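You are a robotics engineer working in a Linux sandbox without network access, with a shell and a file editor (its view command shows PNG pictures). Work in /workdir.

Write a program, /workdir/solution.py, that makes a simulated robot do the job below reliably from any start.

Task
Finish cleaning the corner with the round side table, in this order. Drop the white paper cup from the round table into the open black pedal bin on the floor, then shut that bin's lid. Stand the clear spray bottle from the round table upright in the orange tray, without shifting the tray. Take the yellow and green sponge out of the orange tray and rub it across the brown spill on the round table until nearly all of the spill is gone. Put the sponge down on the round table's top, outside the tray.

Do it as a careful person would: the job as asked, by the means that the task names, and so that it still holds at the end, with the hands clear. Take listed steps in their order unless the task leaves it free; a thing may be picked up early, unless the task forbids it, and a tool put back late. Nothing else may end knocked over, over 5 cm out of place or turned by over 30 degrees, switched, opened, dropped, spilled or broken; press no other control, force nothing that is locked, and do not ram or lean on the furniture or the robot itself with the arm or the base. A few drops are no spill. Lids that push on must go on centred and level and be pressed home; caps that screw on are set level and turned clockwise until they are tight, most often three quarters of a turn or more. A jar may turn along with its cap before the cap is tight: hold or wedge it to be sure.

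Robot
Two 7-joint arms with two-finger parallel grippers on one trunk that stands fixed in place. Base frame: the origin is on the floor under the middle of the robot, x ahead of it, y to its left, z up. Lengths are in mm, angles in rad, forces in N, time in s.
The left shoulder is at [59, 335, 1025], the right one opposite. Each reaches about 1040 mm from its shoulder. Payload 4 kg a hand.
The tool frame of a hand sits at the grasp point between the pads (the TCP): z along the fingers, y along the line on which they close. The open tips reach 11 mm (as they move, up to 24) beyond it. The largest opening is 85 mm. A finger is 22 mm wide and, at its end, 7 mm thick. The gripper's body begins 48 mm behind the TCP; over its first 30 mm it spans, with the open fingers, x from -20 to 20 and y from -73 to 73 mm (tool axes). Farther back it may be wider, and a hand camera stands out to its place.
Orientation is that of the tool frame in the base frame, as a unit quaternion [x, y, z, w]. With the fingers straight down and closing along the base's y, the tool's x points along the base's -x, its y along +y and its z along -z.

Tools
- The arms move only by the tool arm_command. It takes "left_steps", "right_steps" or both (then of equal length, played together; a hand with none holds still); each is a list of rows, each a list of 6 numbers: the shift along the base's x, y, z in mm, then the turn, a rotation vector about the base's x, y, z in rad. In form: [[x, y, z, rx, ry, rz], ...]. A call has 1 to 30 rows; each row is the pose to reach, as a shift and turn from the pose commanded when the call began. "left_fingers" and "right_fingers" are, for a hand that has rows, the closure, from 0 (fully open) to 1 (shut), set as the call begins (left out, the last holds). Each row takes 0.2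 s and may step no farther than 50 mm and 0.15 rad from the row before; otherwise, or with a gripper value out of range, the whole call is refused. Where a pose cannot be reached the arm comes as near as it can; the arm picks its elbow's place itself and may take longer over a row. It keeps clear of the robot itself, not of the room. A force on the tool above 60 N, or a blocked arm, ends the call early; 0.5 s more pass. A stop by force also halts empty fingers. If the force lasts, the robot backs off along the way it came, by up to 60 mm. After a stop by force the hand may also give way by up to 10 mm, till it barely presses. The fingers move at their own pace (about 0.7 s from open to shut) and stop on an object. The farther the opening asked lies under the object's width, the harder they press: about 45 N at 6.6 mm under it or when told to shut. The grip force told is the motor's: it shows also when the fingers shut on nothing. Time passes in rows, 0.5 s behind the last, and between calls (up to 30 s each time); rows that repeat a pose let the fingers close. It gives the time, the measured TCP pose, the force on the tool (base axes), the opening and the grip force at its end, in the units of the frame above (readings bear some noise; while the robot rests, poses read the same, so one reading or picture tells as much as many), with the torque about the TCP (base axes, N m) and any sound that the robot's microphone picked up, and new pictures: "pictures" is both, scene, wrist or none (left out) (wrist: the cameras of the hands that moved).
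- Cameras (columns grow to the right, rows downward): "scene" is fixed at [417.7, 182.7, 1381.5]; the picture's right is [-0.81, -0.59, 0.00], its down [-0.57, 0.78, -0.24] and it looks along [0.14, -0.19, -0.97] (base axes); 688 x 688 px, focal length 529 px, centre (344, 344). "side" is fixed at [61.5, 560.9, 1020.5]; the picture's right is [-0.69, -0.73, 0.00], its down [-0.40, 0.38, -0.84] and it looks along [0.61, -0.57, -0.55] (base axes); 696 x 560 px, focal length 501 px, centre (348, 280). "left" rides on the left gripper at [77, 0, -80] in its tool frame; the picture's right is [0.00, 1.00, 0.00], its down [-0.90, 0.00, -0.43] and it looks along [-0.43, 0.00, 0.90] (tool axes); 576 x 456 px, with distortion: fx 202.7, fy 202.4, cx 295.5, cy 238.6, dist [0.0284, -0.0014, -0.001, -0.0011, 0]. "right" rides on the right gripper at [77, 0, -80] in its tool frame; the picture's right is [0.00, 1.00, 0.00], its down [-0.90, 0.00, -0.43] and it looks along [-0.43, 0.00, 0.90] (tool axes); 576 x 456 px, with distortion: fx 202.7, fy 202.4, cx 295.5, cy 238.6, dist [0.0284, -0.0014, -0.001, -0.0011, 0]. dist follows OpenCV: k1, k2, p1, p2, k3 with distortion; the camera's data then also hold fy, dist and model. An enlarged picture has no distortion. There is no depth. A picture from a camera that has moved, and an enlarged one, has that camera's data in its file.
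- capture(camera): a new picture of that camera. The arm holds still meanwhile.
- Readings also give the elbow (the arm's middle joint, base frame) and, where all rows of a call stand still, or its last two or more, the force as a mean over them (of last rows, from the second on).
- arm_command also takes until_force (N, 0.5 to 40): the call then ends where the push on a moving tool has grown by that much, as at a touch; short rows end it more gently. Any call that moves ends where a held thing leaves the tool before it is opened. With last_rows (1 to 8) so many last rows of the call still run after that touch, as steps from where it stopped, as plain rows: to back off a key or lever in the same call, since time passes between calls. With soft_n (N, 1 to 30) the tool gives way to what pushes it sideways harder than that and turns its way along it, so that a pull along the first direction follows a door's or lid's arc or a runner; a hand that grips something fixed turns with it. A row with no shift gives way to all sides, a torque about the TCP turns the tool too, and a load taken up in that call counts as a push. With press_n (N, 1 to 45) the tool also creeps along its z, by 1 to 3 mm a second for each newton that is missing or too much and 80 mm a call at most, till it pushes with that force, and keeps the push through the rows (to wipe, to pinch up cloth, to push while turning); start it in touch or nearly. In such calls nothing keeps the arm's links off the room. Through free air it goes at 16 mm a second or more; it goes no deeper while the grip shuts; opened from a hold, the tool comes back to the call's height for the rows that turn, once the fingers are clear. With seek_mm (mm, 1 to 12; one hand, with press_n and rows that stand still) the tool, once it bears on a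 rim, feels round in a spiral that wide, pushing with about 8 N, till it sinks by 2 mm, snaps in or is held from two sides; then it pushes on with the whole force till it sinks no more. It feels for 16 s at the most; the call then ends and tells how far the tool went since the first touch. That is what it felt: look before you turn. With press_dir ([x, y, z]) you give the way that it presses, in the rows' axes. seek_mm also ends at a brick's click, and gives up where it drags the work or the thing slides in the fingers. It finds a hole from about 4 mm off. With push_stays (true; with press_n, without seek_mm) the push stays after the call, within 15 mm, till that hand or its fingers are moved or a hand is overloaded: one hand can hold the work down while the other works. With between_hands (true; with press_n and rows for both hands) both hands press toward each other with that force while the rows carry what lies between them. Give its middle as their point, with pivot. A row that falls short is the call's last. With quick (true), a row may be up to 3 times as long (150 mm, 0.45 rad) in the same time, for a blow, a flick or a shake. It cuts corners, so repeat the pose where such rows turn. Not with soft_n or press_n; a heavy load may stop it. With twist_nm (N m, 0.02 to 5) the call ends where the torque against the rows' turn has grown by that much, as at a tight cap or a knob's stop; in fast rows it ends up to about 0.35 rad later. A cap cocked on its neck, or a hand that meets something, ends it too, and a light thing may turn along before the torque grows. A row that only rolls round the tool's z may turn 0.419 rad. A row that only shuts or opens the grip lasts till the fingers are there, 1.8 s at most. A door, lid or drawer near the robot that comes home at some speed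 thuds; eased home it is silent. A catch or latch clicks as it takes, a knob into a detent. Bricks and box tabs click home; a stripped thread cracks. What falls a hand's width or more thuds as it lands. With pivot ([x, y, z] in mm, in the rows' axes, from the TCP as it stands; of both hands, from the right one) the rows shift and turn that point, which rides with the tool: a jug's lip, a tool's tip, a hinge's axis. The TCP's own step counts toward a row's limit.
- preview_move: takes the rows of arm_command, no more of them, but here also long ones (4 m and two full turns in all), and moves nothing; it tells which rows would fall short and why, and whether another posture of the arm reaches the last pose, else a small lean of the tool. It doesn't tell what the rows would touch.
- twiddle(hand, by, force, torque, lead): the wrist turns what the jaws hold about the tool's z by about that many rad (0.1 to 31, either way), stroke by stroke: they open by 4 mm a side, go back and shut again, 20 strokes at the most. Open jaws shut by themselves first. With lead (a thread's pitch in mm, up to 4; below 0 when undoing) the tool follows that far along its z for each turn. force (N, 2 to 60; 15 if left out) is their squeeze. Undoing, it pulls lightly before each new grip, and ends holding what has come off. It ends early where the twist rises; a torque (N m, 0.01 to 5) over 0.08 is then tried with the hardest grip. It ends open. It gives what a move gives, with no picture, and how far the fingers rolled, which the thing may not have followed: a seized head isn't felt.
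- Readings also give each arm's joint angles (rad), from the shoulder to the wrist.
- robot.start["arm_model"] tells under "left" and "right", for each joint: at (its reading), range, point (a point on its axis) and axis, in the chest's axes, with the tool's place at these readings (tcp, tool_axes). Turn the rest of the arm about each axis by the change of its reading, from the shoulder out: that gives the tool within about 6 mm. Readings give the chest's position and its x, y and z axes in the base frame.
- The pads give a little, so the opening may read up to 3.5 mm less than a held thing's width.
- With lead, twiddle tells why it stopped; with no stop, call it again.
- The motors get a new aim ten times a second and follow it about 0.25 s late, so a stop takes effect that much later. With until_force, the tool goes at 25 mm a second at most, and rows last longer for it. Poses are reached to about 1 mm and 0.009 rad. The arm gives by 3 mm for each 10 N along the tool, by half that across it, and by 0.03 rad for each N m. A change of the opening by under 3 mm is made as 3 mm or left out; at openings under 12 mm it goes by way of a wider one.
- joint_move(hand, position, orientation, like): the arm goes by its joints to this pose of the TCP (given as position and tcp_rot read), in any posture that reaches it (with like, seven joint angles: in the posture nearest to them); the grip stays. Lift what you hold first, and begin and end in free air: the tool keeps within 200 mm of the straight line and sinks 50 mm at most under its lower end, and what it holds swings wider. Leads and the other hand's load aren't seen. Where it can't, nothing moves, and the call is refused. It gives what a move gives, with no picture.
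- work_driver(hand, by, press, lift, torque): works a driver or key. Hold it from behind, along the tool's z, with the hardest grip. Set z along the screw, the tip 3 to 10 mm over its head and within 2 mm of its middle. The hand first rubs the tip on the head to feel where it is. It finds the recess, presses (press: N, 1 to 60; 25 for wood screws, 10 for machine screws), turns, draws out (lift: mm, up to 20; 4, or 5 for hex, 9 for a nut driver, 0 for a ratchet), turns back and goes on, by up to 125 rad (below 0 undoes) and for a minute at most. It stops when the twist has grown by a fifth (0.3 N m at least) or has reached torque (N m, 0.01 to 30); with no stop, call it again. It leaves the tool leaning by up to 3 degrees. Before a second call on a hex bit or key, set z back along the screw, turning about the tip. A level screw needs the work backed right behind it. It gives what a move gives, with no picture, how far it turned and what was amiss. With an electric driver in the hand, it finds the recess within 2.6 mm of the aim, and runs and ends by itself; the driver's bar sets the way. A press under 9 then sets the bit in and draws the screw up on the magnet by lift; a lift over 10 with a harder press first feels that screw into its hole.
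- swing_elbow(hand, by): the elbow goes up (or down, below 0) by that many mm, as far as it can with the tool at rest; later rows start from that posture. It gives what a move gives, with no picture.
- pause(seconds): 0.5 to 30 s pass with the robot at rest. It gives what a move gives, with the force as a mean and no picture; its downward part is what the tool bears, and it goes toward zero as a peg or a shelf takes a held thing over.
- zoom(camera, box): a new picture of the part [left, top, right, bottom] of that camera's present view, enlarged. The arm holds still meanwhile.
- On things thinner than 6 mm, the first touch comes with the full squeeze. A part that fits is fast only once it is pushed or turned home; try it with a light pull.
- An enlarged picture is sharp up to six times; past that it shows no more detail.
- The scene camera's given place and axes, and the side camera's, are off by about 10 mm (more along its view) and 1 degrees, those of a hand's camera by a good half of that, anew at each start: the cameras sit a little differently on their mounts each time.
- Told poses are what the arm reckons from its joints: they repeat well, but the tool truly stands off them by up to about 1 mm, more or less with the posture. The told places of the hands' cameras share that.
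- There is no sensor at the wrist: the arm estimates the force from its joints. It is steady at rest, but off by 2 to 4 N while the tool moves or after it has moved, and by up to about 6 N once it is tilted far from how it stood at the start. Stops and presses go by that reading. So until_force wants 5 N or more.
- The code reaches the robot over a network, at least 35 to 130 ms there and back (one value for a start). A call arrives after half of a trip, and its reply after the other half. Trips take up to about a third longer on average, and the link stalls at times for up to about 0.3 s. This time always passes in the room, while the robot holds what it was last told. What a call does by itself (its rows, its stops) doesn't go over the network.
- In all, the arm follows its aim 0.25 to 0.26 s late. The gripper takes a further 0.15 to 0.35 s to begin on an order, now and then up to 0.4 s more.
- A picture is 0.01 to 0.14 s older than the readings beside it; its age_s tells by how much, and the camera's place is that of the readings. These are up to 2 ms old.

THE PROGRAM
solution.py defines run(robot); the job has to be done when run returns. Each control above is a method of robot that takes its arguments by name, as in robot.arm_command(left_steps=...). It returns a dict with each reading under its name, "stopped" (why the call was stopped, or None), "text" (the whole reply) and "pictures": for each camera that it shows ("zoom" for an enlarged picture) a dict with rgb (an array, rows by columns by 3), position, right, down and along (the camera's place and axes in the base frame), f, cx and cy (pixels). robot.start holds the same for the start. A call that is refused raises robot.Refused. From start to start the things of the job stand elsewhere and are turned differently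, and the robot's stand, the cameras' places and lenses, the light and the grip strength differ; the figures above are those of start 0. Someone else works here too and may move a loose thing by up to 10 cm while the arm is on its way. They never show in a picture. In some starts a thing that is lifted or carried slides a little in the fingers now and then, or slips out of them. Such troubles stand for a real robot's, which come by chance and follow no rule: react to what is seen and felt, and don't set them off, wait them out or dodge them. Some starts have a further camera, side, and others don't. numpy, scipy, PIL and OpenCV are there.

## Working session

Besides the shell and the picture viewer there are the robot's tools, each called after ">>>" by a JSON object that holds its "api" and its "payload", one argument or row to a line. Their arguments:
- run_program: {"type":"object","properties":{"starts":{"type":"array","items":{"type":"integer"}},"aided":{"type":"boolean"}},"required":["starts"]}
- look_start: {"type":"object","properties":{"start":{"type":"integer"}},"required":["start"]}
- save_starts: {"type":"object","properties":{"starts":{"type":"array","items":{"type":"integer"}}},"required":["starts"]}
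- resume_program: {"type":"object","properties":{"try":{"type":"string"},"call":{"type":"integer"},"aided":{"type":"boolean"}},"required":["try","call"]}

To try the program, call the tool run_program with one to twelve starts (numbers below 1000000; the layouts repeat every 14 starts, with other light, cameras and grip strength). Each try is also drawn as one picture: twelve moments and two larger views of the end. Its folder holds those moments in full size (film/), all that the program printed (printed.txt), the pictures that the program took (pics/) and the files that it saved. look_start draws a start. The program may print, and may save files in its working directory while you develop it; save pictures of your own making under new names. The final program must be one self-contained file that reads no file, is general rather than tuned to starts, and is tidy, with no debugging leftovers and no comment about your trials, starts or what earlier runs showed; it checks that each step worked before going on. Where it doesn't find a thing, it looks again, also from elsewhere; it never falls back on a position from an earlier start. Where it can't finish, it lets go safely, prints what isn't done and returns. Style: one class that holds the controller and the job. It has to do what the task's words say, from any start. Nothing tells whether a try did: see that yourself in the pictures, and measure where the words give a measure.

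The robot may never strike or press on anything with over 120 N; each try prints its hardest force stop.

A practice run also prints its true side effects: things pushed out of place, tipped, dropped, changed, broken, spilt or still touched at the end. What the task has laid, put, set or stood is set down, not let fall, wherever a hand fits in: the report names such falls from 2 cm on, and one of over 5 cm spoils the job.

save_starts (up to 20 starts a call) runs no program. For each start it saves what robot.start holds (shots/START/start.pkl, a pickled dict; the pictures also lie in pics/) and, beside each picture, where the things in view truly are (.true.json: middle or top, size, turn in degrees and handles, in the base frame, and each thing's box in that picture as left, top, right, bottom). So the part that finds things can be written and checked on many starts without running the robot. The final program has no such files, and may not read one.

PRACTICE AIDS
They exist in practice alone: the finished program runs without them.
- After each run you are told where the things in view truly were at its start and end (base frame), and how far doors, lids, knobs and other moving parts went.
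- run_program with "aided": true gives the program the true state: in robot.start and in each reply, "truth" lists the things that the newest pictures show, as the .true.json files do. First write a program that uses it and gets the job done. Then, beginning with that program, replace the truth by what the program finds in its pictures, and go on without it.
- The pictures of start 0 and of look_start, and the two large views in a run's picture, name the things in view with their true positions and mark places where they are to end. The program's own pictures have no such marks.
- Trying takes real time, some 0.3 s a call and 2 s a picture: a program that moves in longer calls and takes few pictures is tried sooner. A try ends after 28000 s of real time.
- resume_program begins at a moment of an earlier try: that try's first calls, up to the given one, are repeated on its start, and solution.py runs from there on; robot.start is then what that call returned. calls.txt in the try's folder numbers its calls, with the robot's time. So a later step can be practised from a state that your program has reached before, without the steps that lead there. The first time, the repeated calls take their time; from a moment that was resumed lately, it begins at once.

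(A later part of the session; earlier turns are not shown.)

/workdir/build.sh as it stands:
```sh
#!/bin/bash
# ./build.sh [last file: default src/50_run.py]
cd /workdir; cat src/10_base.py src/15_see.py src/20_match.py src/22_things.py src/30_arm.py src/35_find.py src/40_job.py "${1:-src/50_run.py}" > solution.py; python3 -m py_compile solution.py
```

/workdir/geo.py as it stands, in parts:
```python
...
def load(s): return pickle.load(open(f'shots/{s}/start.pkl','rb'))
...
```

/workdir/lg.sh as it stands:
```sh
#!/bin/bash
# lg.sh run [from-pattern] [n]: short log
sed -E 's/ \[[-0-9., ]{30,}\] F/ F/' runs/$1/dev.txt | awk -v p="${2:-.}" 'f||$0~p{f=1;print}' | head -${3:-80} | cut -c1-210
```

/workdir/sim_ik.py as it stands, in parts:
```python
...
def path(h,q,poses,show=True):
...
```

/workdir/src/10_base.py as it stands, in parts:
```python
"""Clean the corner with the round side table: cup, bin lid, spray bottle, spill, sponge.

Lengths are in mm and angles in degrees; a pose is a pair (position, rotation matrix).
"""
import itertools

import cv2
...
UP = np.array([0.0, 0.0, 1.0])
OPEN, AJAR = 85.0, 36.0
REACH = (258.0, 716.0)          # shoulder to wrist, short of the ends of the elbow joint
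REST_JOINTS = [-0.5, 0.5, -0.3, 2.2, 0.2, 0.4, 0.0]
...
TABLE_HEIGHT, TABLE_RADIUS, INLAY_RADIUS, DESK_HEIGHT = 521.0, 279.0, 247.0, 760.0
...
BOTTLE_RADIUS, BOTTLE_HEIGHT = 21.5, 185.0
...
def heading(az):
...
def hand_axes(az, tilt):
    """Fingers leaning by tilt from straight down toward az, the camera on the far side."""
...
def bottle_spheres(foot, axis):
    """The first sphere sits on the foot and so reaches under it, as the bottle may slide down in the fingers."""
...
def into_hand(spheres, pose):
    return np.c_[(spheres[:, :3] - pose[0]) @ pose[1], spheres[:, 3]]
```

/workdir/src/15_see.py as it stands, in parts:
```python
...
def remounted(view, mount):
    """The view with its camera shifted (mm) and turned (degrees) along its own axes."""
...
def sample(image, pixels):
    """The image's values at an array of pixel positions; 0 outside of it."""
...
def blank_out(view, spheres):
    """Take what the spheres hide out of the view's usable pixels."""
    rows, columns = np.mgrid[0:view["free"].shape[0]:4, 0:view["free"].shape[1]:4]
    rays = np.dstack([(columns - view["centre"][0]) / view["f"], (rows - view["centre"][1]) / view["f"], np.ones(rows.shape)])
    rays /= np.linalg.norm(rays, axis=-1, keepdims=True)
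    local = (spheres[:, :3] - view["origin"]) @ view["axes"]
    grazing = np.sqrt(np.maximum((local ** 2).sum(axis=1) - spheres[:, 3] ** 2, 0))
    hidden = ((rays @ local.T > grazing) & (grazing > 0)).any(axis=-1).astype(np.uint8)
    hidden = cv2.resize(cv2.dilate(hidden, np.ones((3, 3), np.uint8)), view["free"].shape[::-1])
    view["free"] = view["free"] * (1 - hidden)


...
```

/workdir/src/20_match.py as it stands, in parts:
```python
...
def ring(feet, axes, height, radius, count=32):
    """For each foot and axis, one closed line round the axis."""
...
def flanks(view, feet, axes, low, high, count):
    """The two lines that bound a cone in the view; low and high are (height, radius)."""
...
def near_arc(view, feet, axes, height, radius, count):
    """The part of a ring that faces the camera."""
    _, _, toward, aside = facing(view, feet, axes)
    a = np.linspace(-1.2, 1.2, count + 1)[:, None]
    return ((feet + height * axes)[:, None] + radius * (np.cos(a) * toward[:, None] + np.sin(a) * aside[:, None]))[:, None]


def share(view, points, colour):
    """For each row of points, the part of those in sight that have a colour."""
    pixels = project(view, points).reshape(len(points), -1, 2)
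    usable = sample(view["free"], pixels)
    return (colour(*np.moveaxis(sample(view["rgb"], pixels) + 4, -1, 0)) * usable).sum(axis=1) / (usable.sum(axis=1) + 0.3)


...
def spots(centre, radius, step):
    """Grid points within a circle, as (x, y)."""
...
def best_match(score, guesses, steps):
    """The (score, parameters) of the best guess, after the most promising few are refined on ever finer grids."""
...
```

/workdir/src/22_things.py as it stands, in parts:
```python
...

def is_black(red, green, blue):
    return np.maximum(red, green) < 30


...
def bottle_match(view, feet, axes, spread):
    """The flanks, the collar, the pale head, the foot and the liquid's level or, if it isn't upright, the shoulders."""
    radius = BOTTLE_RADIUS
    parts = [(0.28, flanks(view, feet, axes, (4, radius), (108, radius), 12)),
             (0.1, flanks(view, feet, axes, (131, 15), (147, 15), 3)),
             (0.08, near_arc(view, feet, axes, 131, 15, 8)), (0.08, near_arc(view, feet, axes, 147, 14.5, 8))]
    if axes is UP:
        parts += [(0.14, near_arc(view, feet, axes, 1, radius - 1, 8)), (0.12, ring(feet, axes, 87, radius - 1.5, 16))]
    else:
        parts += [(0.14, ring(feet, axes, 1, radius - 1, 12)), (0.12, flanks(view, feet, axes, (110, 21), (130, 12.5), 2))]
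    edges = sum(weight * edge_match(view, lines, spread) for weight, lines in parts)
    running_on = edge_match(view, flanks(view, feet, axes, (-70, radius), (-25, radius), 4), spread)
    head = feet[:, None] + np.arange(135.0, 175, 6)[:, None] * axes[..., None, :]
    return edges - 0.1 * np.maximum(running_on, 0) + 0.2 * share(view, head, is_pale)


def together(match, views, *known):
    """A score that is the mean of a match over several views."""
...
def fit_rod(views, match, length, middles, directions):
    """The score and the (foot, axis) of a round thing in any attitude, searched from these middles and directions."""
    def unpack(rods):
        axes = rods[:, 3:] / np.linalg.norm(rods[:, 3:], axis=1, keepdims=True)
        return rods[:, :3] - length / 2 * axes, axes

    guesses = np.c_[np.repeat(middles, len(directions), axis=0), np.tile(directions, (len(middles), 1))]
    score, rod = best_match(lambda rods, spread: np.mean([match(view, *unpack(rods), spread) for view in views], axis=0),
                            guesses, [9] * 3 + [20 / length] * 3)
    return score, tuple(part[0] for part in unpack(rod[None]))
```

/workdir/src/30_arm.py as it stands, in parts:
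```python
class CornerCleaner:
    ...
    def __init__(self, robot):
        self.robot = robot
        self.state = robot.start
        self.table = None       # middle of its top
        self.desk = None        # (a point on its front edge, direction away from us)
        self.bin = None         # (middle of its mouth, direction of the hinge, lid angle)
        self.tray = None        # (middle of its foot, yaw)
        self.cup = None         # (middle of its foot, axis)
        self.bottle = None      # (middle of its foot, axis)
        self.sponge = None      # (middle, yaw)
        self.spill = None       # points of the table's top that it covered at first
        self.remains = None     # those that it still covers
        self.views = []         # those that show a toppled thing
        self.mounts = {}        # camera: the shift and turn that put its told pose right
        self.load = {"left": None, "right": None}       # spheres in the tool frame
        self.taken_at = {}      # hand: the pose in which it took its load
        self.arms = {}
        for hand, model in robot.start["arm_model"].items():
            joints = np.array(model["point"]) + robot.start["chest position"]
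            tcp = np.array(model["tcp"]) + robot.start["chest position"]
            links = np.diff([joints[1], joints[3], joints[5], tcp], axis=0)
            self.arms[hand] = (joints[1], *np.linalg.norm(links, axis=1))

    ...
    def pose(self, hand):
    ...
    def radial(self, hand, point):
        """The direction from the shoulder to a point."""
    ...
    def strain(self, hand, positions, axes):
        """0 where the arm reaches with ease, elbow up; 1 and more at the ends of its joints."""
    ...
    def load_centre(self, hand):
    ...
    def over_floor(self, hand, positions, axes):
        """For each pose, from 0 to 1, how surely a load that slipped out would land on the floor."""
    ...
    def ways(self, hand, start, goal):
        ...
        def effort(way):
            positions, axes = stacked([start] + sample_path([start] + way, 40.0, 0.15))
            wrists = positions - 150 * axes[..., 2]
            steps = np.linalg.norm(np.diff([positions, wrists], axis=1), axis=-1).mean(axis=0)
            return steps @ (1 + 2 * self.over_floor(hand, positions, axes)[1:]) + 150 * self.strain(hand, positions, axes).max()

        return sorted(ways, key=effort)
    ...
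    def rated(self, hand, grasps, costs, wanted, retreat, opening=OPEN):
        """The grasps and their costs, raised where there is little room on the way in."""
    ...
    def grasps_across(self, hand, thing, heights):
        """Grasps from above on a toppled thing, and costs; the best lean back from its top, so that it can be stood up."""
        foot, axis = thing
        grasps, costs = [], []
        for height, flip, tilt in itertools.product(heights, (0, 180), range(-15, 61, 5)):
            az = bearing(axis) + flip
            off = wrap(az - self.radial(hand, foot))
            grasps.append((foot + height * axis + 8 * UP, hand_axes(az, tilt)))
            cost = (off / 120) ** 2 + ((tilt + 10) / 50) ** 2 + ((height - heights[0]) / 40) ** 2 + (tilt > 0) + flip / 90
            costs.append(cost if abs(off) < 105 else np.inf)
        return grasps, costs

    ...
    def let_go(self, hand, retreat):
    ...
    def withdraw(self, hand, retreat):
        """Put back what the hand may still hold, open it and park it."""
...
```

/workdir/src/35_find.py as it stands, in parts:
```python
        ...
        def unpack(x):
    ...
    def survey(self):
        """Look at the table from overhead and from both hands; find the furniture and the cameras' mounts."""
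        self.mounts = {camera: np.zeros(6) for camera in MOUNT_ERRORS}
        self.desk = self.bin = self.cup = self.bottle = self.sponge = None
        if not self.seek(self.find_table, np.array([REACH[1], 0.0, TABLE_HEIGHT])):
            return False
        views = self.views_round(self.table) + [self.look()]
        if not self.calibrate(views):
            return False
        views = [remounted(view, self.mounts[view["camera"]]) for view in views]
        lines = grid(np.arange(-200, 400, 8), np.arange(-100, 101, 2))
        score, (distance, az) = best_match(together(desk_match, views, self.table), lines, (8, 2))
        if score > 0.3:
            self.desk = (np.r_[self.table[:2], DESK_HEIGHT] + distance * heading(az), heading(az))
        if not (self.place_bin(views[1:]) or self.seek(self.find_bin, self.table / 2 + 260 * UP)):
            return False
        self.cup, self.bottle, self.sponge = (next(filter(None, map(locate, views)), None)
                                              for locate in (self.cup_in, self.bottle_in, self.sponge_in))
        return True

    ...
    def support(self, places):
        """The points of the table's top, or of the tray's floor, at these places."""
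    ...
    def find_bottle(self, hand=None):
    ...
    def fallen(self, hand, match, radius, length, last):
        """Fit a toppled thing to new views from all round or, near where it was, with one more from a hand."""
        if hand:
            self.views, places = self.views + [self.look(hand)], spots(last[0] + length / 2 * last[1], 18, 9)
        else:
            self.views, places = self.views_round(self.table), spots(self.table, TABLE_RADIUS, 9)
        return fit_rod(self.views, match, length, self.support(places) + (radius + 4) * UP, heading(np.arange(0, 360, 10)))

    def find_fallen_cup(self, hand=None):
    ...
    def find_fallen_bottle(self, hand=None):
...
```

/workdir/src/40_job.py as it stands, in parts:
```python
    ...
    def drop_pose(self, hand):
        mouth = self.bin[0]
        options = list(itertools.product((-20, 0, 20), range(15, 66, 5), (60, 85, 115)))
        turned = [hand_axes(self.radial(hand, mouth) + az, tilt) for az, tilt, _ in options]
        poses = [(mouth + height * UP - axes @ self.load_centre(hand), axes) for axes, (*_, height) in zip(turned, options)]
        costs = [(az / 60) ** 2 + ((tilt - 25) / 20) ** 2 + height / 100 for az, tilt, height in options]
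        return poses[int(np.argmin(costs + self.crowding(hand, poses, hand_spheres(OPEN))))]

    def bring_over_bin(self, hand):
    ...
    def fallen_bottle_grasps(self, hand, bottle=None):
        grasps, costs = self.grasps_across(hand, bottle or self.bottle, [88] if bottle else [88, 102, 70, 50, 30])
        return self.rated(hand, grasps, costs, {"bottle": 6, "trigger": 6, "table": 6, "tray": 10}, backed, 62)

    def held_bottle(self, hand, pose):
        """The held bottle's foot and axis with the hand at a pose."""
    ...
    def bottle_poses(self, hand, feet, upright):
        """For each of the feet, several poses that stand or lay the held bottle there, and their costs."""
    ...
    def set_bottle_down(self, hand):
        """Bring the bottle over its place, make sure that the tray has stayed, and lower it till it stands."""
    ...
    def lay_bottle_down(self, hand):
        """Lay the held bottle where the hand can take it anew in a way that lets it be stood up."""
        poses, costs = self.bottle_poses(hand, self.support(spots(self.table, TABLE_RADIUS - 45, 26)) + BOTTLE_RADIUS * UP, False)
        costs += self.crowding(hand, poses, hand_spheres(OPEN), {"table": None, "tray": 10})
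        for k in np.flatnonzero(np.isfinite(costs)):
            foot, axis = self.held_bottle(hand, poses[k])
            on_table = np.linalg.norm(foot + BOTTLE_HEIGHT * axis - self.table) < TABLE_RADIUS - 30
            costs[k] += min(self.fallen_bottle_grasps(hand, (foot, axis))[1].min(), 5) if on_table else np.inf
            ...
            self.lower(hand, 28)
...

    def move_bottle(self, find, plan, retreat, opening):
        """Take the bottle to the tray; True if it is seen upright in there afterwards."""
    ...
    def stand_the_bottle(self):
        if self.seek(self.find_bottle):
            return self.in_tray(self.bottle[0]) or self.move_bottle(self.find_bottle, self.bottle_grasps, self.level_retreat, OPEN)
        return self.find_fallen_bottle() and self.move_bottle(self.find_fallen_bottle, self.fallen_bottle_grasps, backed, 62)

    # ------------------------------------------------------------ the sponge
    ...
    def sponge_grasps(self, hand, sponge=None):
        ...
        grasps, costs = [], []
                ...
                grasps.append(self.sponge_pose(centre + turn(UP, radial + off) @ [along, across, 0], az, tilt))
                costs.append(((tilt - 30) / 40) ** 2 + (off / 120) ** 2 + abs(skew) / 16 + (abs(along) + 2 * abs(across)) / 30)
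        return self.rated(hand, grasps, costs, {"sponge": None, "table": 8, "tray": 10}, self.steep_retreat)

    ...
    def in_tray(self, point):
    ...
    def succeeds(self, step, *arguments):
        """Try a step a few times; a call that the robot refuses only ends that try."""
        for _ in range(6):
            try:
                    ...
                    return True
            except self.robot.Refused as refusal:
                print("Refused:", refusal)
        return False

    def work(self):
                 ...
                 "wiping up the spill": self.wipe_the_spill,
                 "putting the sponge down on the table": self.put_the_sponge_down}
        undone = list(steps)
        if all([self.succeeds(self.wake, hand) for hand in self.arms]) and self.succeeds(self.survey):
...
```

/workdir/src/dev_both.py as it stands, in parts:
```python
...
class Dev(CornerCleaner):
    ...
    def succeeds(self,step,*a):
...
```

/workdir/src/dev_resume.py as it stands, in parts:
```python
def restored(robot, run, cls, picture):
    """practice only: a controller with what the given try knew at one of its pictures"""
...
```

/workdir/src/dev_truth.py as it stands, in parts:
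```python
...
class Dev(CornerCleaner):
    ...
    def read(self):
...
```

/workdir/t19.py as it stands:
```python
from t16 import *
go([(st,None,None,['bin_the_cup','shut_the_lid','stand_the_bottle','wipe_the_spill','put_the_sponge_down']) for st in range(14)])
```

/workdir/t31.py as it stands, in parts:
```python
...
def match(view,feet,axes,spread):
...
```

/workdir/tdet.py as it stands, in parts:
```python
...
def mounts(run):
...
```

```bash
cd /workdir && python3 - <<'E'
def edit(p,*pairs):
    s=open(p).read()
    for a,b in pairs:
        assert s.count(a)==1,(p,a,s.count(a)); s=s.replace(a,b)
    open(p,'w').write(s)
edit('src/10_base.py',
('''"""Clean the corner with the round side table: cup, bin lid, spray bottle, spill, sponge.

Lengths''','''"""Clean the corner with the round side table: cup, bin lid, spray bottle, spill, sponge.

Things are found by fitting their shapes to the overhead and hand cameras' pictures. The hands move
along ways that are checked against those shapes, and each step is confirmed by sight or by touch.

Lengths'''),
('''    return np.c_[(spheres[:, :3] - pose[0]) @ pose[1], spheres[:, 3]]

''','''    return np.c_[(spheres[:, :3] - pose[0]) @ pose[1], spheres[:, 3]]
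'''))
edit('src/15_see.py',
('''    rays = np.dstack([(columns - view["centre"][0]) / view["f"], (rows - view["centre"][1]) / view["f"], np.ones(rows.shape)])
''','''    rays = np.dstack([(np.dstack([columns, rows]) - view["centre"]) / view["f"], np.ones(rows.shape)])
'''))
edit('src/20_match.py',
('''    return ((feet + height * axes)[:, None] + radius * (np.cos(a) * toward[:, None] + np.sin(a) * aside[:, None]))[:, None]
''','''    spokes = np.cos(a) * toward[:, None] + np.sin(a) * aside[:, None]
    return ((feet + height * axes)[:, None] + radius * spokes)[:, None]
'''),
('''    return (colour(*np.moveaxis(sample(view["rgb"], pixels) + 4, -1, 0)) * usable).sum(axis=1) / (usable.sum(axis=1) + 0.3)
''','''    coloured = colour(*np.moveaxis(sample(view["rgb"], pixels) + 4, -1, 0))
    return (coloured * usable).sum(axis=1) / (usable.sum(axis=1) + 0.3)
'''))
edit('src/22_things.py',
('''def is_black(red, green, blue):
''','''def is_black(red, green, _):
'''),
('''        parts += [(0.14, ring(feet, axes, 1, radius - 1, 12)), (0.12, flanks(view, feet, axes, (110, 21), (130, 12.5), 2))]
''','''        parts += [(0.14, ring(feet, axes, 1, radius - 1, 12)),
                  (0.12, flanks(view, feet, axes, (110, 21), (130, 12.5), 2))]
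'''),
('''    guesses = np.c_[np.repeat(middles, len(directions), axis=0), np.tile(directions, (len(middles), 1))]
    score, rod = best_match(lambda rods, spread: np.mean([match(view, *unpack(rods), spread) for view in views], axis=0),
                            guesses, [9] * 3 + [20 / length] * 3)
''','''    def rod_match(view, rods, spread):
        return match(view, *unpack(rods), spread)

    guesses = np.c_[np.repeat(middles, len(directions), axis=0), np.tile(directions, (len(middles), 1))]
    score, rod = best_match(together(rod_match, views), guesses, [9] * 3 + [20 / length] * 3)
'''))
edit('src/30_arm.py',
('''        self.tray = None        # (middle of its foot, yaw)
''','''        self.tray = None        # (middle of its foot, yaw)
        self.tray_home = None   # middle of its foot at first
'''),
('''            return steps @ (1 + 2 * self.over_floor(hand, positions, axes)[1:]) + 150 * self.strain(hand, positions, axes).max()
''','''            length = steps @ (1 + 2 * self.over_floor(hand, positions, axes)[1:])
            return length + 150 * self.strain(hand, positions, axes).max()
'''),
('''        """Grasps from above on a toppled thing, and costs; the best lean back from its top, so that it can be stood up."""
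''','''        """Grasps from above on a toppled thing, and costs that favour those in which it can be stood up."""
'''),
('''            cost = (off / 120) ** 2 + ((tilt + 10) / 50) ** 2 + ((height - heights[0]) / 40) ** 2 + (tilt > 0) + flip / 90
            costs.append(cost if abs(off) < 105 else np.inf)
''','''            cost = (off / 120) ** 2 + ((tilt + 10) / 50) ** 2 + ((height - heights[0]) / 40) ** 2
            costs.append(cost + (tilt > 0) + flip / 90 if abs(off) < 105 else np.inf)
'''))
edit('src/35_find.py',
('''        return fit_rod(self.views, match, length, self.support(places) + (radius + 4) * UP, heading(np.arange(0, 360, 10)))
''','''        middles = self.support(places) + (radius + 4) * UP
        return fit_rod(self.views, match, length, middles, heading(np.arange(0, 360, 10)))
'''),
('''        views = [remounted(view, self.mounts[view["camera"]]) for view in views]
''','''        self.tray_home = self.tray[0]
        views = [remounted(view, self.mounts[view["camera"]]) for view in views]
'''))
edit('src/40_job.py',
('''        mouth = self.bin[0]
        options = list(itertools.product((-20, 0, 20), range(15, 66, 5), (60, 85, 115)))
        turned = [hand_axes(self.radial(hand, mouth) + az, tilt) for az, tilt, _ in options]
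        poses = [(mouth + height * UP - axes @ self.load_centre(hand), axes) for axes, (*_, height) in zip(turned, options)]
        costs = [(az / 60) ** 2 + ((tilt - 25) / 20) ** 2 + height / 100 for az, tilt, height in options]
''','''        mouth = self.bin[0]
        poses, costs = [], []
        for az, tilt, height in itertools.product((-20, 0, 20), range(15, 66, 5), (60, 85, 115)):
            axes = hand_axes(self.radial(hand, mouth) + az, tilt)
            poses.append((mouth + height * UP - axes @ self.load_centre(hand), axes))
            costs.append((az / 60) ** 2 + ((tilt - 25) / 20) ** 2 + height / 100)
'''),
('''        poses, costs = self.bottle_poses(hand, self.support(spots(self.table, TABLE_RADIUS - 45, 26)) + BOTTLE_RADIUS * UP, False)
''','''        feet = self.support(spots(self.table, TABLE_RADIUS - 45, 26)) + BOTTLE_RADIUS * UP
        poses, costs = self.bottle_poses(hand, feet, False)
'''),
('''            return self.in_tray(self.bottle[0]) or self.move_bottle(self.find_bottle, self.bottle_grasps, self.level_retreat, OPEN)
        return self.find_fallen_bottle() and self.move_bottle(self.find_fallen_bottle, self.fallen_bottle_grasps, backed, 62)
''','''            return (self.in_tray(self.bottle[0])
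                    or self.move_bottle(self.find_bottle, self.bottle_grasps, self.level_retreat, OPEN))
        return (self.find_fallen_bottle()
                and self.move_bottle(self.find_fallen_bottle, self.fallen_bottle_grasps, backed, ROUND_BOTTLE))

    def check_bottle_and_tray(self):
        return self.stand_the_bottle() and np.linalg.norm(self.tray[0] - self.tray_home) < 15
'''),
('''        return self.rated(hand, grasps, costs, {"bottle": 6, "trigger": 6, "table": 6, "tray": 10}, backed, 62)
''','''        wanted = {"bottle": 6, "trigger": 6, "table": 6, "tray": 10}
        return self.rated(hand, grasps, costs, wanted, backed, ROUND_BOTTLE)
'''),
('''                costs.append(((tilt - 30) / 40) ** 2 + (off / 120) ** 2 + abs(skew) / 16 + (abs(along) + 2 * abs(across)) / 30)
''','''                askew = abs(skew) / 16 + (abs(along) + 2 * abs(across)) / 30
                costs.append(((tilt - 30) / 40) ** 2 + (off / 120) ** 2 + askew)
'''),
('''        """Try a step a few times; a call that the robot refuses only ends that try."""
''','''        """Try a step a few times; a refused call or a fit that breaks down only ends that attempt."""
'''),
('''            except self.robot.Refused as refusal:
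                print("Refused:", refusal)
''','''            except (self.robot.Refused, ValueError) as trouble:
                print("An attempt was given up:", trouble)
'''),
('''                 "putting the sponge down on the table": self.put_the_sponge_down}
''','''                 "putting the sponge down on the table": self.put_the_sponge_down,
                 "leaving the bottle upright in the tray and the tray where it stood": self.check_bottle_and_tray}
'''))
edit('src/10_base.py',('''OPEN, AJAR = 85.0, 36.0
''','''OPEN, ROUND_BOTTLE, AJAR = 85.0, 62.0, 36.0     # openings of the fingers
'''))
E
./build.sh && awk 'length>120' solution.py; grep -n -B3 -A3 "^# -----" solution.py | head -50; python3 - <<'E'
import numpy as np
from scipy.spatial import KDTree
print(KDTree(np.zeros((0,3))).query(np.ones((2,3)),distance_upper_bound=1)[0])
E
python3 t19.py | cut -c1-80
```

```text
31-LID_LENGTH, LID_THICKNESS = 269.0, 35.0
32-
33-
34:# ---------------------------------------------------------------- geometry
35-
36-def heading(az):
37-    az = np.radians(az)
--
155-    return np.c_[(spheres[:, :3] - pose[0]) @ pose[1], spheres[:, 3]]
156-
157-
158:# ---------------------------------------------------------------- pictures
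159-
160-def make_view(picture, camera):
161-    """A picture without lens distortion, with its pinhole model and a mask of its usable pixels."""
--
270-    return project(view, table + spokes * (radii[0] + middle)[:, None])[good]
271-
272-
273:# ---------------------------------------------------------------- matching shapes to pictures
274-
275-def edge_field(view):
276-    """Edge strength and direction as doubled-angle vectors, sharp and then ever more spread out."""
[inf inf]
0 None (-195, -134) 00000 (-21, 115) {} 7
1 None (-178, -143) 00000 (-21, 115) {} 8
2 None (25, -132) 00000 (-22, 115) {} 7
3 None (-196, -120) 00000 (-22, 115) {} 7
4 None (-213, -112) 00000 (-22, 115) {} 7
5 None (-197, -129) 00000 (-21, 115) {} 7
6 None (-180, -128) 00000 (-21, 115) {} 7
7 None (-190, -127) 00000 (-21, 115) {} 6
8 None (-192, -132) 00000 (-22, 115) {} 6
9 None (-173, -170) 00000 (-21, 115) {} 6
10 None (-173, -148) 00000 (-21, 115) {} 6
11 None (-197, -129) 00000 (-21, 115) {} 6
12 None (-195, -126) 00000 (-21, 115) {} 6
13 None (-213, -112) 00000 (-22, 115) {} 6
14 cases
```

```bash
cd /workdir && sed -n '90,104p' runs/022_start140/calls.txt | cut -c1-200; ./lg.sh 022_start140 "pick_up/stand" 12 | cut -c1-200; python3 - <<'E'
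import json,glob,os,numpy as np
run='022_start140'
L=[json.loads(l) for l in open(f'runs/{run}/log.jsonl')]
P=[int(os.path.basename(f)[:3]) for f in sorted(glob.glob(f'runs/{run}/pics/*.png')) if '/000_' not in f]
print(np.round(L[P.index(120)]['load']['right'],1))
E
```

```text
90 156.7 s capture
91 158.9 s arm_command
92 158.9 s capture
93 161.3 s arm_command
94 161.3 s capture
95 163.0 s arm_command
96 164.0 s arm_command
97 164.3 s preview_move
98 169.0 s arm_command
99 169.0 s capture
100 170.3 s arm_command
101 171.8 s arm_command
102 173.5 s arm_command
103 173.5 s capture
104 173.8 s preview_move
[[-73.   -0.1  32.3  21.5]
 [-50.7  -0.2  23.4  21.5]
 [-28.4  -0.3  14.5  21.5]
 [ -6.1  -0.4   5.6  21.5]
 [ 16.1  -0.5  -3.3  21.5]
 [ 48.6  -0.6 -16.2  30. ]
 [ 71.9  -0.7 -25.5  32. ]]
```

```bash
cd /workdir && cat > src/exp_held.py <<'E'

def run(robot):
    c=restored(robot,'022_start140',Dev,120)
    c.table=np.array([815.,-160,521]); c.tray=(np.array([800.1,-35,521]),-56.8); c.bin=(np.array([537.8,224.9,312]),47.5,0.)
    away=heading(-45); c.desk=(np.r_[c.table[:2],760]+46*away,away); c.tray_home=c.tray[0]
    c.sponge=(np.array([767.,14,540]),-45.)
    L=c.load['right']; ax=(L[-1,:3]-L[0,:3])/np.linalg.norm(L[-1,:3]-L[0,:3]); c.load['right']=bottle_spheres(L[0,:3]-4*ax,ax)
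    c.taken_at['right']=(np.array([667.,-333,605]),c.pose('right')[1])
    hand='right'
    ok=c.set_bottle_down(hand); print('set down',ok,[np.round(x,2) for x in c.held_bottle(hand,c.pose(hand))])
    if ok:
        c.bottle=(c.held_bottle(hand,c.pose(hand))[0],UP); c.let_go(hand,c.level_retreat); print(c.find_bottle(hand))
    c.withdraw(hand,c.level_retreat)
    print(c.succeeds(c.check_bottle_and_tray))
E
cat src/dev_log.py src/dev_resume.py src/exp_held.py > src/dev_both.py && ./build.sh src/dev_both.py
```

```text
(no output)
```

>>> {"api": "resume_program", "payload": {
  "try": "022_start140",
  "call": 99
}}

```text
start 140: the program ran to its end; ended at 196 s after 47 calls; force stops 0; side effects: none; picture: runs/028_start140/film.png
truly, at the start (base frame, mm): used paper cup middle [580.0, -124.0, 556.0], turned -56.0 degrees; inner pail middle [536.0, 225.0, 173.0], turned -42.0 degrees; floor bin lid middle [653.0, 355.0, 427.0], turned to 98.0 degrees (shut 0.0, open 98.0); spray bottle middle [672.0, -332.0, 593.0], turned -45.0 degrees; orange tray top [800.0, -36.0, 524.0], turned -57.0 degrees; sponge middle [767.0, 14.0, 540.0]; round side table top [675.0, -220.0, 521.0], turned -45.0 degrees; clear spray bottle trigger middle [653.0, -313.0, 672.0], turned to -0.0 degrees (shut 0.0, open 20.0); spray head middle [666.0, -326.0, 618.0], turned -45.0 degrees; plastic tray middle [800.0, -36.0, 543.0], turned -57.0 degrees
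truly, at the end (base frame, mm): floor bin lid middle [549.0, 240.0, 331.0], turned to -0.0 degrees (shut 0.0, open 98.0); spray bottle middle [799.0, -125.0, 596.0], turned -29.0 degrees; orange tray top [800.0, -36.0, 524.0], turned -57.0 degrees; sponge middle [767.0, 14.0, 540.0]; round side table top [675.0, -220.0, 521.0], turned -45.0 degrees
truly, parts that move: floor bin lid turns from 0 (shut) to 98 (open) degrees: 98 at the start, -0 to 98 on the way, -0 at the end; clear spray bottle trigger turns from 0 (shut) to 20 (open) degrees: -0 at the start, -0 to -0 on the way, -0 at the end
set down True [array([ 799.49, -120.99,  529.31]), array([ 0., -0.,  1.])]
True
True
```

```bash
cd /workdir && ./lg.sh 028_start140 . 30 | cut -c1-200; ls runs/028_start140/pics | grep png | tr '\n' ' '; grep -c . runs/028_start140/calls.txt; ./lg.sh 022_start140 "r 164.0" 8 | cut -c1-220
```

```text
r 171.0 1 travel/travel/carry [877 -70 646] F [2.2, 1.1, 0.3] w 39.9 22.1 
   find_tray right True [[800.1, -35.0, 521.0], -56.8]
r 172.4 8 lower/set_bottle_down/<module> [879 -69 642] F [2.2, 0.9, 0.2] w 39.9 22.4 ['stopped in row 3 (right hand): the force on the tool changed by as much as was asked; the commanded pose now l']
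r 173.6 3 set_bottle_down/<module>/_run_code [881 -70 669] F [3.3, 0.9, 0.6] w 39.9 22.2 
l 176.9 12 travel/travel/views_round [657  95 831] F [0.3, 1.8, 0.7] w 85.0 0.0 
TRAVEL FAILED left [ 518. -117.  831.] None
l 181.3 12 travel/travel/rest [370 401 840] F [0.9, -1.0, 2.9] w 85.0 0.0 
r 186.2 9 travel/travel/carry [ 788 -122  676] F [2.4, -0.5, 0.7] w 39.5 19.4 
   find_tray right True [[800.1, -35.0, 521.0], -56.8]
r 188.6 8 lower/set_bottle_down/<module> [ 788 -122  644] F [2.7, -0.1, 2.4] w 39.5 19.4 ['stopped in row 6 (right hand): the force on the tool changed by as much as was asked; the commanded pose now 
r 190.2 1 grip/let_go/<module> [ 787 -122  644] F [2.6, -0.5, 2.8] w 84.7 0.1 
r 191.7 5 back_off/let_go/<module> [ 702 -149  676] F [3.2, 0.6, 3.0] w 84.7 0.0 
   find_bottle right True [[804.6, -124.9, 524.0], [0.0, 0.0, 1.0]]
r 196.2 13 travel/travel/rest [ 371 -399  839] F [1.3, 1.0, 0.0] w 84.7 0.2 
   find_bottle None True [[799.1, -122.2, 524.0], [0.0, 0.0, 1.0]]
STEP check_bottle_and_tray True
122_right.png 126_right.png 129_right.png 130_zoom.png 133_left.png 163_right.png 168_right.png 171_zoom.png 146
r 164.0 2 pick_up/move_bottle/stand_the_bottle [ 670 -334  617] F [2.9, -0.5, -0.6] w 40.2 22.5 
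r 169.0 20 travel/travel/carry [877 -70 646] F [2.3, 1.1, 0.2] w 39.9 22.0 
   find_tray right True [[800.1, -35.0, 521.0], -56.8]
r 170.3 7 lower/set_bottle_down/move_bottle [878 -70 643] F [2.5, 0.1, 0.8] w 39.9 21.4 ['stopped in row 2 (right hand): the force on the tool changed by as much as was asked; the commanded pose now l']
r 171.8 1 grip/let_go/move_bottle [878 -70 644] F [2.0, 0.6, 1.9] w 85.0 0.1 
r 173.5 5 back_off/let_go/move_bottle [791 -98 674] F [2.7, 1.7, 2.1] w 85.0 0.1 
   find_bottle right False [[881.3, -68.6, 559.2], [0.0, 0.0, 1.0]]
r 177.7 16 travel/travel/rest [ 370 -400  841] F [0.6, 0.7, 0.5] w 85.0 0.0 
```

```bash
cd /workdir && sed -i "s/VICTIMS=\[.*\]/VICTIMS=['rub','rub','set_sponge_down','set_sponge_down','bring_over_bin']/; s/^SEED=0/SEED=1/" src/dev_slip.py && cat src/dev_log.py src/dev_slip.py > src/dev_both.py && ./build.sh src/dev_both.py
```

```text
(no output)
```

>>> {"api": "run_program", "payload": {
  "starts": [106,107,108,109,110,111,112,113]
}}

```text
start 106: the program ran to its end; ended at 277 s after 175 calls; force stops 0; side effects: sponge was dropped, not set down; sponge was let fall 11 cm into its place; picture: runs/029_start106/film.png
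truly, at the start (base frame, mm): used paper cup middle [619.0, -90.0, 556.0], turned -32.0 degrees; inner pail middle [571.0, 260.0, 173.0], turned -42.0 degrees; floor bin lid middle [688.0, 390.0, 427.0], turned to 98.0 degrees (shut 0.0, open 98.0); spray bottle middle [707.0, -297.0, 593.0], turned -45.0 degrees; orange tray top [835.0, 0.0, 524.0], turned -57.0 degrees; sponge middle [802.0, 50.0, 540.0]; round side table top [710.0, -185.0, 521.0], turned -45.0 degrees; spray head middle [701.0, -291.0, 618.0], turned -45.0 degrees; plastic tray middle [835.0, 0.0, 543.0], turned -57.0 degrees
truly, at the end (base frame, mm): used paper cup middle [591.0, 239.0, 88.0], turned 11.0 degrees; inner pail middle [571.0, 260.0, 173.0], turned -42.0 degrees; floor bin lid middle [584.0, 275.0, 331.0], turned to -0.0 degrees (shut 0.0, open 98.0); spray bottle middle [831.0, -85.0, 596.0], turned -27.0 degrees; orange tray top [835.0, 0.0, 524.0], turned -57.0 degrees; sponge middle [704.0, -176.0, 537.0]; round side table top [710.0, -185.0, 521.0], turned -45.0 degrees
truly, parts that move: floor bin lid turns from 0 (shut) to 98 (open) degrees: 98 at the start, -0 to 98 on the way, -0 at the end; clear spray bottle trigger turns from 0 (shut) to 20 (open) degrees: -0 at the start, -0 to -0 on the way, -0 at the end; floor bin pail handle turns from 0 (shut) to 180 (open) degrees: -0 at the start, -0 to -0 on the way, -0 at the end; floor bin pedal turns from 0 (shut) to 10 (open) degrees: -0 at the start, -0 to -0 on the way, -0 at the end
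The corner is clean.

start 107: the program ran to its end; ended at 252 s after 164 calls; force stops 0; side effects: none; picture: runs/029_start107/film.png
truly, at the start (base frame, mm): used paper cup middle [571.0, -165.0, 556.0], turned 141.0 degrees; inner pail middle [536.0, 225.0, 173.0], turned -42.0 degrees; floor bin lid middle [653.0, 355.0, 427.0], turned to 98.0 degrees (shut 0.0, open 98.0); spray bottle middle [672.0, -332.0, 593.0], turned -45.0 degrees; orange tray top [800.0, -36.0, 524.0], turned -57.0 degrees; sponge middle [767.0, 14.0, 540.0]; round side table top [675.0, -220.0, 521.0], turned -45.0 degrees; clear spray bottle trigger middle [653.0, -313.0, 672.0], turned to -0.0 degrees (shut 0.0, open 20.0); spray head middle [666.0, -326.0, 618.0], turned -45.0 degrees
truly, at the end (base frame, mm): used paper cup middle [579.0, 208.0, 88.0], turned -177.0 degrees; inner pail middle [536.0, 225.0, 173.0], turned -42.0 degrees; floor bin lid middle [549.0, 240.0, 331.0], turned to -0.0 degrees (shut 0.0, open 98.0); spray bottle middle [879.0, -70.0, 596.0], turned -27.0 degrees; orange tray top [800.0, -36.0, 524.0], turned -57.0 degrees; sponge middle [665.0, -217.0, 537.0]; round side table top [675.0, -220.0, 521.0], turned -45.0 degrees
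truly, parts that move: floor bin lid turns from 0 (shut) to 98 (open) degrees: 98 at the start, -0 to 98 on the way, -0 at the end; clear spray bottle trigger turns from 0 (shut) to 20 (open) degrees: -0 at the start, -0 to -0 on the way, -0 at the end; floor bin pail handle turns from 0 (shut) to 180 (open) degrees: -0 at the start, -0 to -0 on the way, -0 at the end; floor bin pedal turns from 0 (shut) to 10 (open) degrees: -0 at the start, -0 to -0 on the way, -0 at the end
The corner is clean.

start 108: the program ran to its end; ended at 277 s after 175 calls; force stops 0; side effects: none; picture: runs/029_start108/film.png
truly, at the start (base frame, mm): used paper cup middle [550.0, -114.0, 556.0], turned -143.0 degrees; inner pail middle [501.0, 260.0, 173.0], turned -42.0 degrees; floor bin lid middle [617.0, 390.0, 427.0], turned to 98.0 degrees (shut 0.0, open 98.0); spray bottle middle [637.0, -297.0, 593.0], turned -45.0 degrees; orange tray top [764.0, 0.0, 524.0], turned -57.0 degrees; sponge middle [732.0, 50.0, 540.0]; round side table top [639.0, -185.0, 521.0], turned -45.0 degrees; clear spray bottle trigger middle [618.0, -278.0, 672.0], turned to -0.0 degrees (shut 0.0, open 20.0); spray head middle [630.0, -291.0, 618.0], turned -45.0 degrees; plastic tray middle [764.0, 0.0, 543.0], turned -57.0 degrees; round side table middle [777.0, -132.0, 261.0], turned -45.0 degrees
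truly, at the end (base frame, mm): used paper cup middle [520.0, 252.0, 88.0], turned -125.0 degrees; inner pail middle [501.0, 260.0, 173.0], turned -42.0 degrees; floor bin lid middle [514.0, 275.0, 331.0], turned to -0.0 degrees (shut 0.0, open 98.0); spray bottle middle [841.0, -34.0, 596.0], turned -18.0 degrees; orange tray top [764.0, 0.0, 524.0], turned -57.0 degrees; sponge middle [634.0, -176.0, 537.0]; round side table top [639.0, -185.0, 521.0], turned -45.0 degrees
truly, parts that move: floor bin lid turns from 0 (shut) to 98 (open) degrees: 98 at the start, -0 to 98 on the way, -0 at the end; clear spray bottle trigger turns from 0 (shut) to 20 (open) degrees: -0 at the start, -0 to -0 on the way, -0 at the end; floor bin pail handle turns from 0 (shut) to 180 (open) degrees: -0 at the start, -0 to -0 on the way, -0 at the end; floor bin pedal turns from 0 (shut) to 10 (open) degrees: -0 at the start, -0 to -0 on the way, -0 at the end
The corner is clean.

start 109: the program ran to its end; ended at 264 s after 164 calls; force stops 0; side effects: none; picture: runs/029_start109/film.png
truly, at the start (base frame, mm): used paper cup middle [547.0, -155.0, 556.0], turned 61.0 degrees; inner pail middle [501.0, 190.0, 173.0], turned -42.0 degrees; floor bin lid middle [617.0, 320.0, 427.0], turned to 98.0 degrees (shut 0.0, open 98.0); spray bottle middle [637.0, -367.0, 593.0], turned -45.0 degrees; orange tray top [764.0, -71.0, 524.0], turned -57.0 degrees; sponge middle [732.0, -21.0, 540.0]; round side table top [639.0, -256.0, 521.0], turned -45.0 degrees; clear spray bottle trigger middle [618.0, -349.0, 672.0], turned to -0.0 degrees (shut 0.0, open 20.0); spray head middle [631.0, -361.0, 618.0], turned -45.0 degrees; plastic tray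 middle [764.0, -71.0, 543.0], turned -57.0 degrees
truly, at the end (base frame, mm): used paper cup middle [518.0, 187.0, 88.0], turned 105.0 degrees; inner pail middle [501.0, 190.0, 173.0], turned -42.0 degrees; floor bin lid middle [514.0, 204.0, 331.0], turned to -0.0 degrees (shut 0.0, open 98.0); spray bottle middle [845.0, -104.0, 596.0], turned -26.0 degrees; orange tray top [765.0, -71.0, 524.0], turned -57.0 degrees; sponge middle [638.0, -246.0, 537.0]; round side table top [639.0, -256.0, 521.0], turned -45.0 degrees
truly, parts that move: floor bin lid turns from 0 (shut) to 98 (open) degrees: 98 at the start, -0 to 98 on the way, -0 at the end; clear spray bottle trigger turns from 0 (shut) to 20 (open) degrees: -0 at the start, -0 to -0 on the way, -0 at the end; floor bin pail handle turns from 0 (shut) to 180 (open) degrees: -0 at the start, -0 to -0 on the way, -0 at the end; floor bin pedal turns from 0 (shut) to 10 (open) degrees: -0 at the start, -0 to -0 on the way, -0 at the end
The corner is clean.

start 110: the program ran to its end; ended at 280 s after 175 calls; force stops 0; side effects: none; picture: runs/029_start110/film.png
truly, at the start (base frame, mm): used paper cup middle [586.0, -189.0, 556.0], turned 71.0 degrees; inner pail middle [536.0, 154.0, 173.0], turned -42.0 degrees; floor bin lid middle [653.0, 284.0, 427.0], turned to 98.0 degrees (shut 0.0, open 98.0); spray bottle middle [672.0, -403.0, 593.0], turned -45.0 degrees; orange tray top [800.0, -106.0, 524.0], turned -57.0 degrees; sponge middle [767.0, -56.0, 540.0]; round side table top [675.0, -291.0, 521.0], turned -45.0 degrees; clear spray bottle trigger middle [653.0, -384.0, 672.0], turned to -0.0 degrees (shut 0.0, open 20.0); spray head middle [666.0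, -397.0, 618.0], turned -45.0 degrees; plastic tray middle [800.0, -106.0, 543.0], turned -57.0 degrees
truly, at the end (base frame, mm): used paper cup middle [554.0, 142.0, 88.0], turned 98.0 degrees; inner pail middle [536.0, 154.0, 173.0], turned -42.0 degrees; floor bin lid middle [550.0, 169.0, 331.0], turned to -0.0 degrees (shut 0.0, open 98.0); spray bottle middle [796.0, -193.0, 596.0], turned -34.0 degrees; orange tray top [800.0, -106.0, 524.0], turned -57.0 degrees; sponge middle [670.0, -285.0, 537.0]; round side table top [675.0, -291.0, 521.0], turned -45.0 degrees
truly, parts that move: floor bin lid turns from 0 (shut) to 98 (open) degrees: 98 at the start, -0 to 98 on the way, -0 at the end; clear spray bottle trigger turns from 0 (shut) to 20 (open) degrees: -0 at the start, -0 to -0 on the way, -0 at the end; floor bin pail handle turns from 0 (shut) to 180 (open) degrees: -0 at the start, -0 to -0 on the way, -0 at the end; floor bin pedal turns from 0 (shut) to 10 (open) degrees: -0 at the start, -0 to -0 on the way, -0 at the end
The corner is clean.

start 111: the program ran to its end; ended at 909 s after 632 calls; force stops 0; side effects: spray tipped; tray was pushed out of place; picture: runs/029_start111/film.png
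truly, at the start (base frame, mm): used paper cup middle [618.0, -61.0, 556.0], turned -130.0 degrees; inner pail middle [571.0, 260.0, 173.0], turned -42.0 degrees; floor bin lid middle [688.0, 390.0, 427.0], turned to 98.0 degrees (shut 0.0, open 98.0); spray bottle middle [707.0, -297.0, 593.0], turned -45.0 degrees; orange tray top [835.0, 0.0, 524.0], turned -57.0 degrees; sponge middle [802.0, 50.0, 540.0]; round side table top [710.0, -185.0, 521.0], turned -45.0 degrees; clear spray bottle trigger middle [689.0, -278.0, 672.0], turned to -0.0 degrees (shut 0.0, open 20.0); spray head middle [701.0, -291.0, 618.0], turned -45.0 degrees; plastic tray middle [835.0, 0.0, 543.0], turned -57.0 degrees; round side table middle [848.0, -132.0, 261.0], turned -45.0 degrees
truly, at the end (base frame, mm): used paper cup middle [590.0, 248.0, 88.0], turned -115.0 degrees; inner pail middle [571.0, 262.0, 173.0], turned -42.0 degrees; floor bin lid middle [585.0, 278.0, 331.0], turned to -0.0 degrees (shut 0.0, open 98.0); spray bottle middle [448.0, -37.0, 22.0], turned 153.0 degrees; orange tray top [729.0, -113.0, 524.0], turned 17.0 degrees; sponge middle [786.0, -160.0, 572.0]; round side table top [710.0, -185.0, 521.0], turned -45.0 degrees
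truly, parts that move: floor bin lid turns from 0 (shut) to 98 (open) degrees: 98 at the start, -0 to 98 on the way, -0 at the end; clear spray bottle trigger turns from 0 (shut) to 20 (open) degrees: -0 at the start, -0 to -0 on the way, -0 at the end; floor bin pail handle turns from 0 (shut) to 180 (open) degrees: -0 at the start, -0 to -0 on the way, -0 at the end; floor bin pedal turns from 0 (shut) to 10 (open) degrees: -0 at the start, -0 to -0 on the way, -0 at the end
Not done: wiping up the spill; putting the sponge down on the table; leaving the bottle upright in the tray and the tray where it stood

start 112: the program ran to its end; ended at 286 s after 192 calls; force stops 0; side effects: none; picture: runs/029_start112/film.png
truly, at the start (base frame, mm): used paper cup middle [580.0, -124.0, 556.0], turned -56.0 degrees; inner pail middle [536.0, 225.0, 173.0], turned -42.0 degrees; floor bin lid middle [653.0, 355.0, 427.0], turned to 98.0 degrees (shut 0.0, open 98.0); spray bottle middle [672.0, -332.0, 593.0], turned -45.0 degrees; orange tray top [800.0, -36.0, 524.0], turned -57.0 degrees; sponge middle [767.0, 14.0, 540.0]; round side table top [675.0, -220.0, 521.0], turned -45.0 degrees; clear spray bottle trigger middle [653.0, -313.0, 672.0], turned to -0.0 degrees (shut 0.0, open 20.0); spray head middle [666.0, -326.0, 618.0], turned -45.0 degrees
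truly, at the end (base frame, mm): used paper cup middle [563.0, 215.0, 88.0], turned -23.0 degrees; inner pail middle [536.0, 225.0, 173.0], turned -42.0 degrees; floor bin lid middle [549.0, 240.0, 331.0], turned to -0.0 degrees (shut 0.0, open 98.0); spray bottle middle [798.0, -123.0, 596.0], turned -29.0 degrees; orange tray top [800.0, -36.0, 524.0], turned -57.0 degrees; sponge middle [678.0, -215.0, 537.0]; round side table top [675.0, -220.0, 521.0], turned -45.0 degrees
truly, parts that move: floor bin lid turns from 0 (shut) to 98 (open) degrees: 98 at the start, -0 to 98 on the way, -0 at the end; clear spray bottle trigger turns from 0 (shut) to 20 (open) degrees: -0 at the start, -0 to -0 on the way, -0 at the end; floor bin pail handle turns from 0 (shut) to 180 (open) degrees: -0 at the start, -0 to -0 on the way, -0 at the end; floor bin pedal turns from 0 (shut) to 10 (open) degrees: -0 at the start, -0 to -0 on the way, -0 at the end
The corner is clean.

start 113: the program ran to its end; ended at 363 s after 242 calls; force stops 0; side effects: none; picture: runs/029_start113/film.png
truly, at the start (base frame, mm): used paper cup middle [586.0, -142.0, 556.0], turned -16.0 degrees; inner pail middle [536.0, 225.0, 173.0], turned -42.0 degrees; floor bin lid middle [653.0, 355.0, 427.0], turned to 98.0 degrees (shut 0.0, open 98.0); spray bottle middle [672.0, -332.0, 593.0], turned -45.0 degrees; orange tray top [800.0, -36.0, 524.0], turned -57.0 degrees; sponge middle [767.0, 14.0, 540.0]; round side table top [675.0, -221.0, 521.0], turned -45.0 degrees; clear spray bottle trigger middle [653.0, -314.0, 672.0], turned to -0.0 degrees (shut 0.0, open 20.0); spray head middle [666.0, -326.0, 618.0], turned -45.0 degrees; plastic tray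 middle [800.0, -36.0, 543.0], turned -57.0 degrees; round side table middle [812.0, -168.0, 261.0], turned -45.0 degrees
truly, at the end (base frame, mm): used paper cup middle [576.0, 208.0, 88.0], turned 21.0 degrees; inner pail middle [536.0, 225.0, 173.0], turned -42.0 degrees; floor bin lid middle [549.0, 240.0, 331.0], turned to -0.0 degrees (shut 0.0, open 98.0); spray bottle middle [798.0, -123.0, 596.0], turned -30.0 degrees; orange tray top [800.0, -36.0, 524.0], turned -57.0 degrees; sponge middle [671.0, -214.0, 537.0]; round side table top [675.0, -221.0, 521.0], turned -45.0 degrees
truly, parts that move: floor bin lid turns from 0 (shut) to 98 (open) degrees: 98 at the start, -0 to 98 on the way, -0 at the end; clear spray bottle trigger turns from 0 (shut) to 20 (open) degrees: -0 at the start, -0 to -0 on the way, -0 at the end; floor bin pail handle turns from 0 (shut) to 180 (open) degrees: -0 at the start, -0 to -0 on the way, -0 at the end; floor bin pedal turns from 0 (shut) to 10 (open) degrees: -0 at the start, -0 to -0 on the way, -0 at the end
The corner is clean.
```

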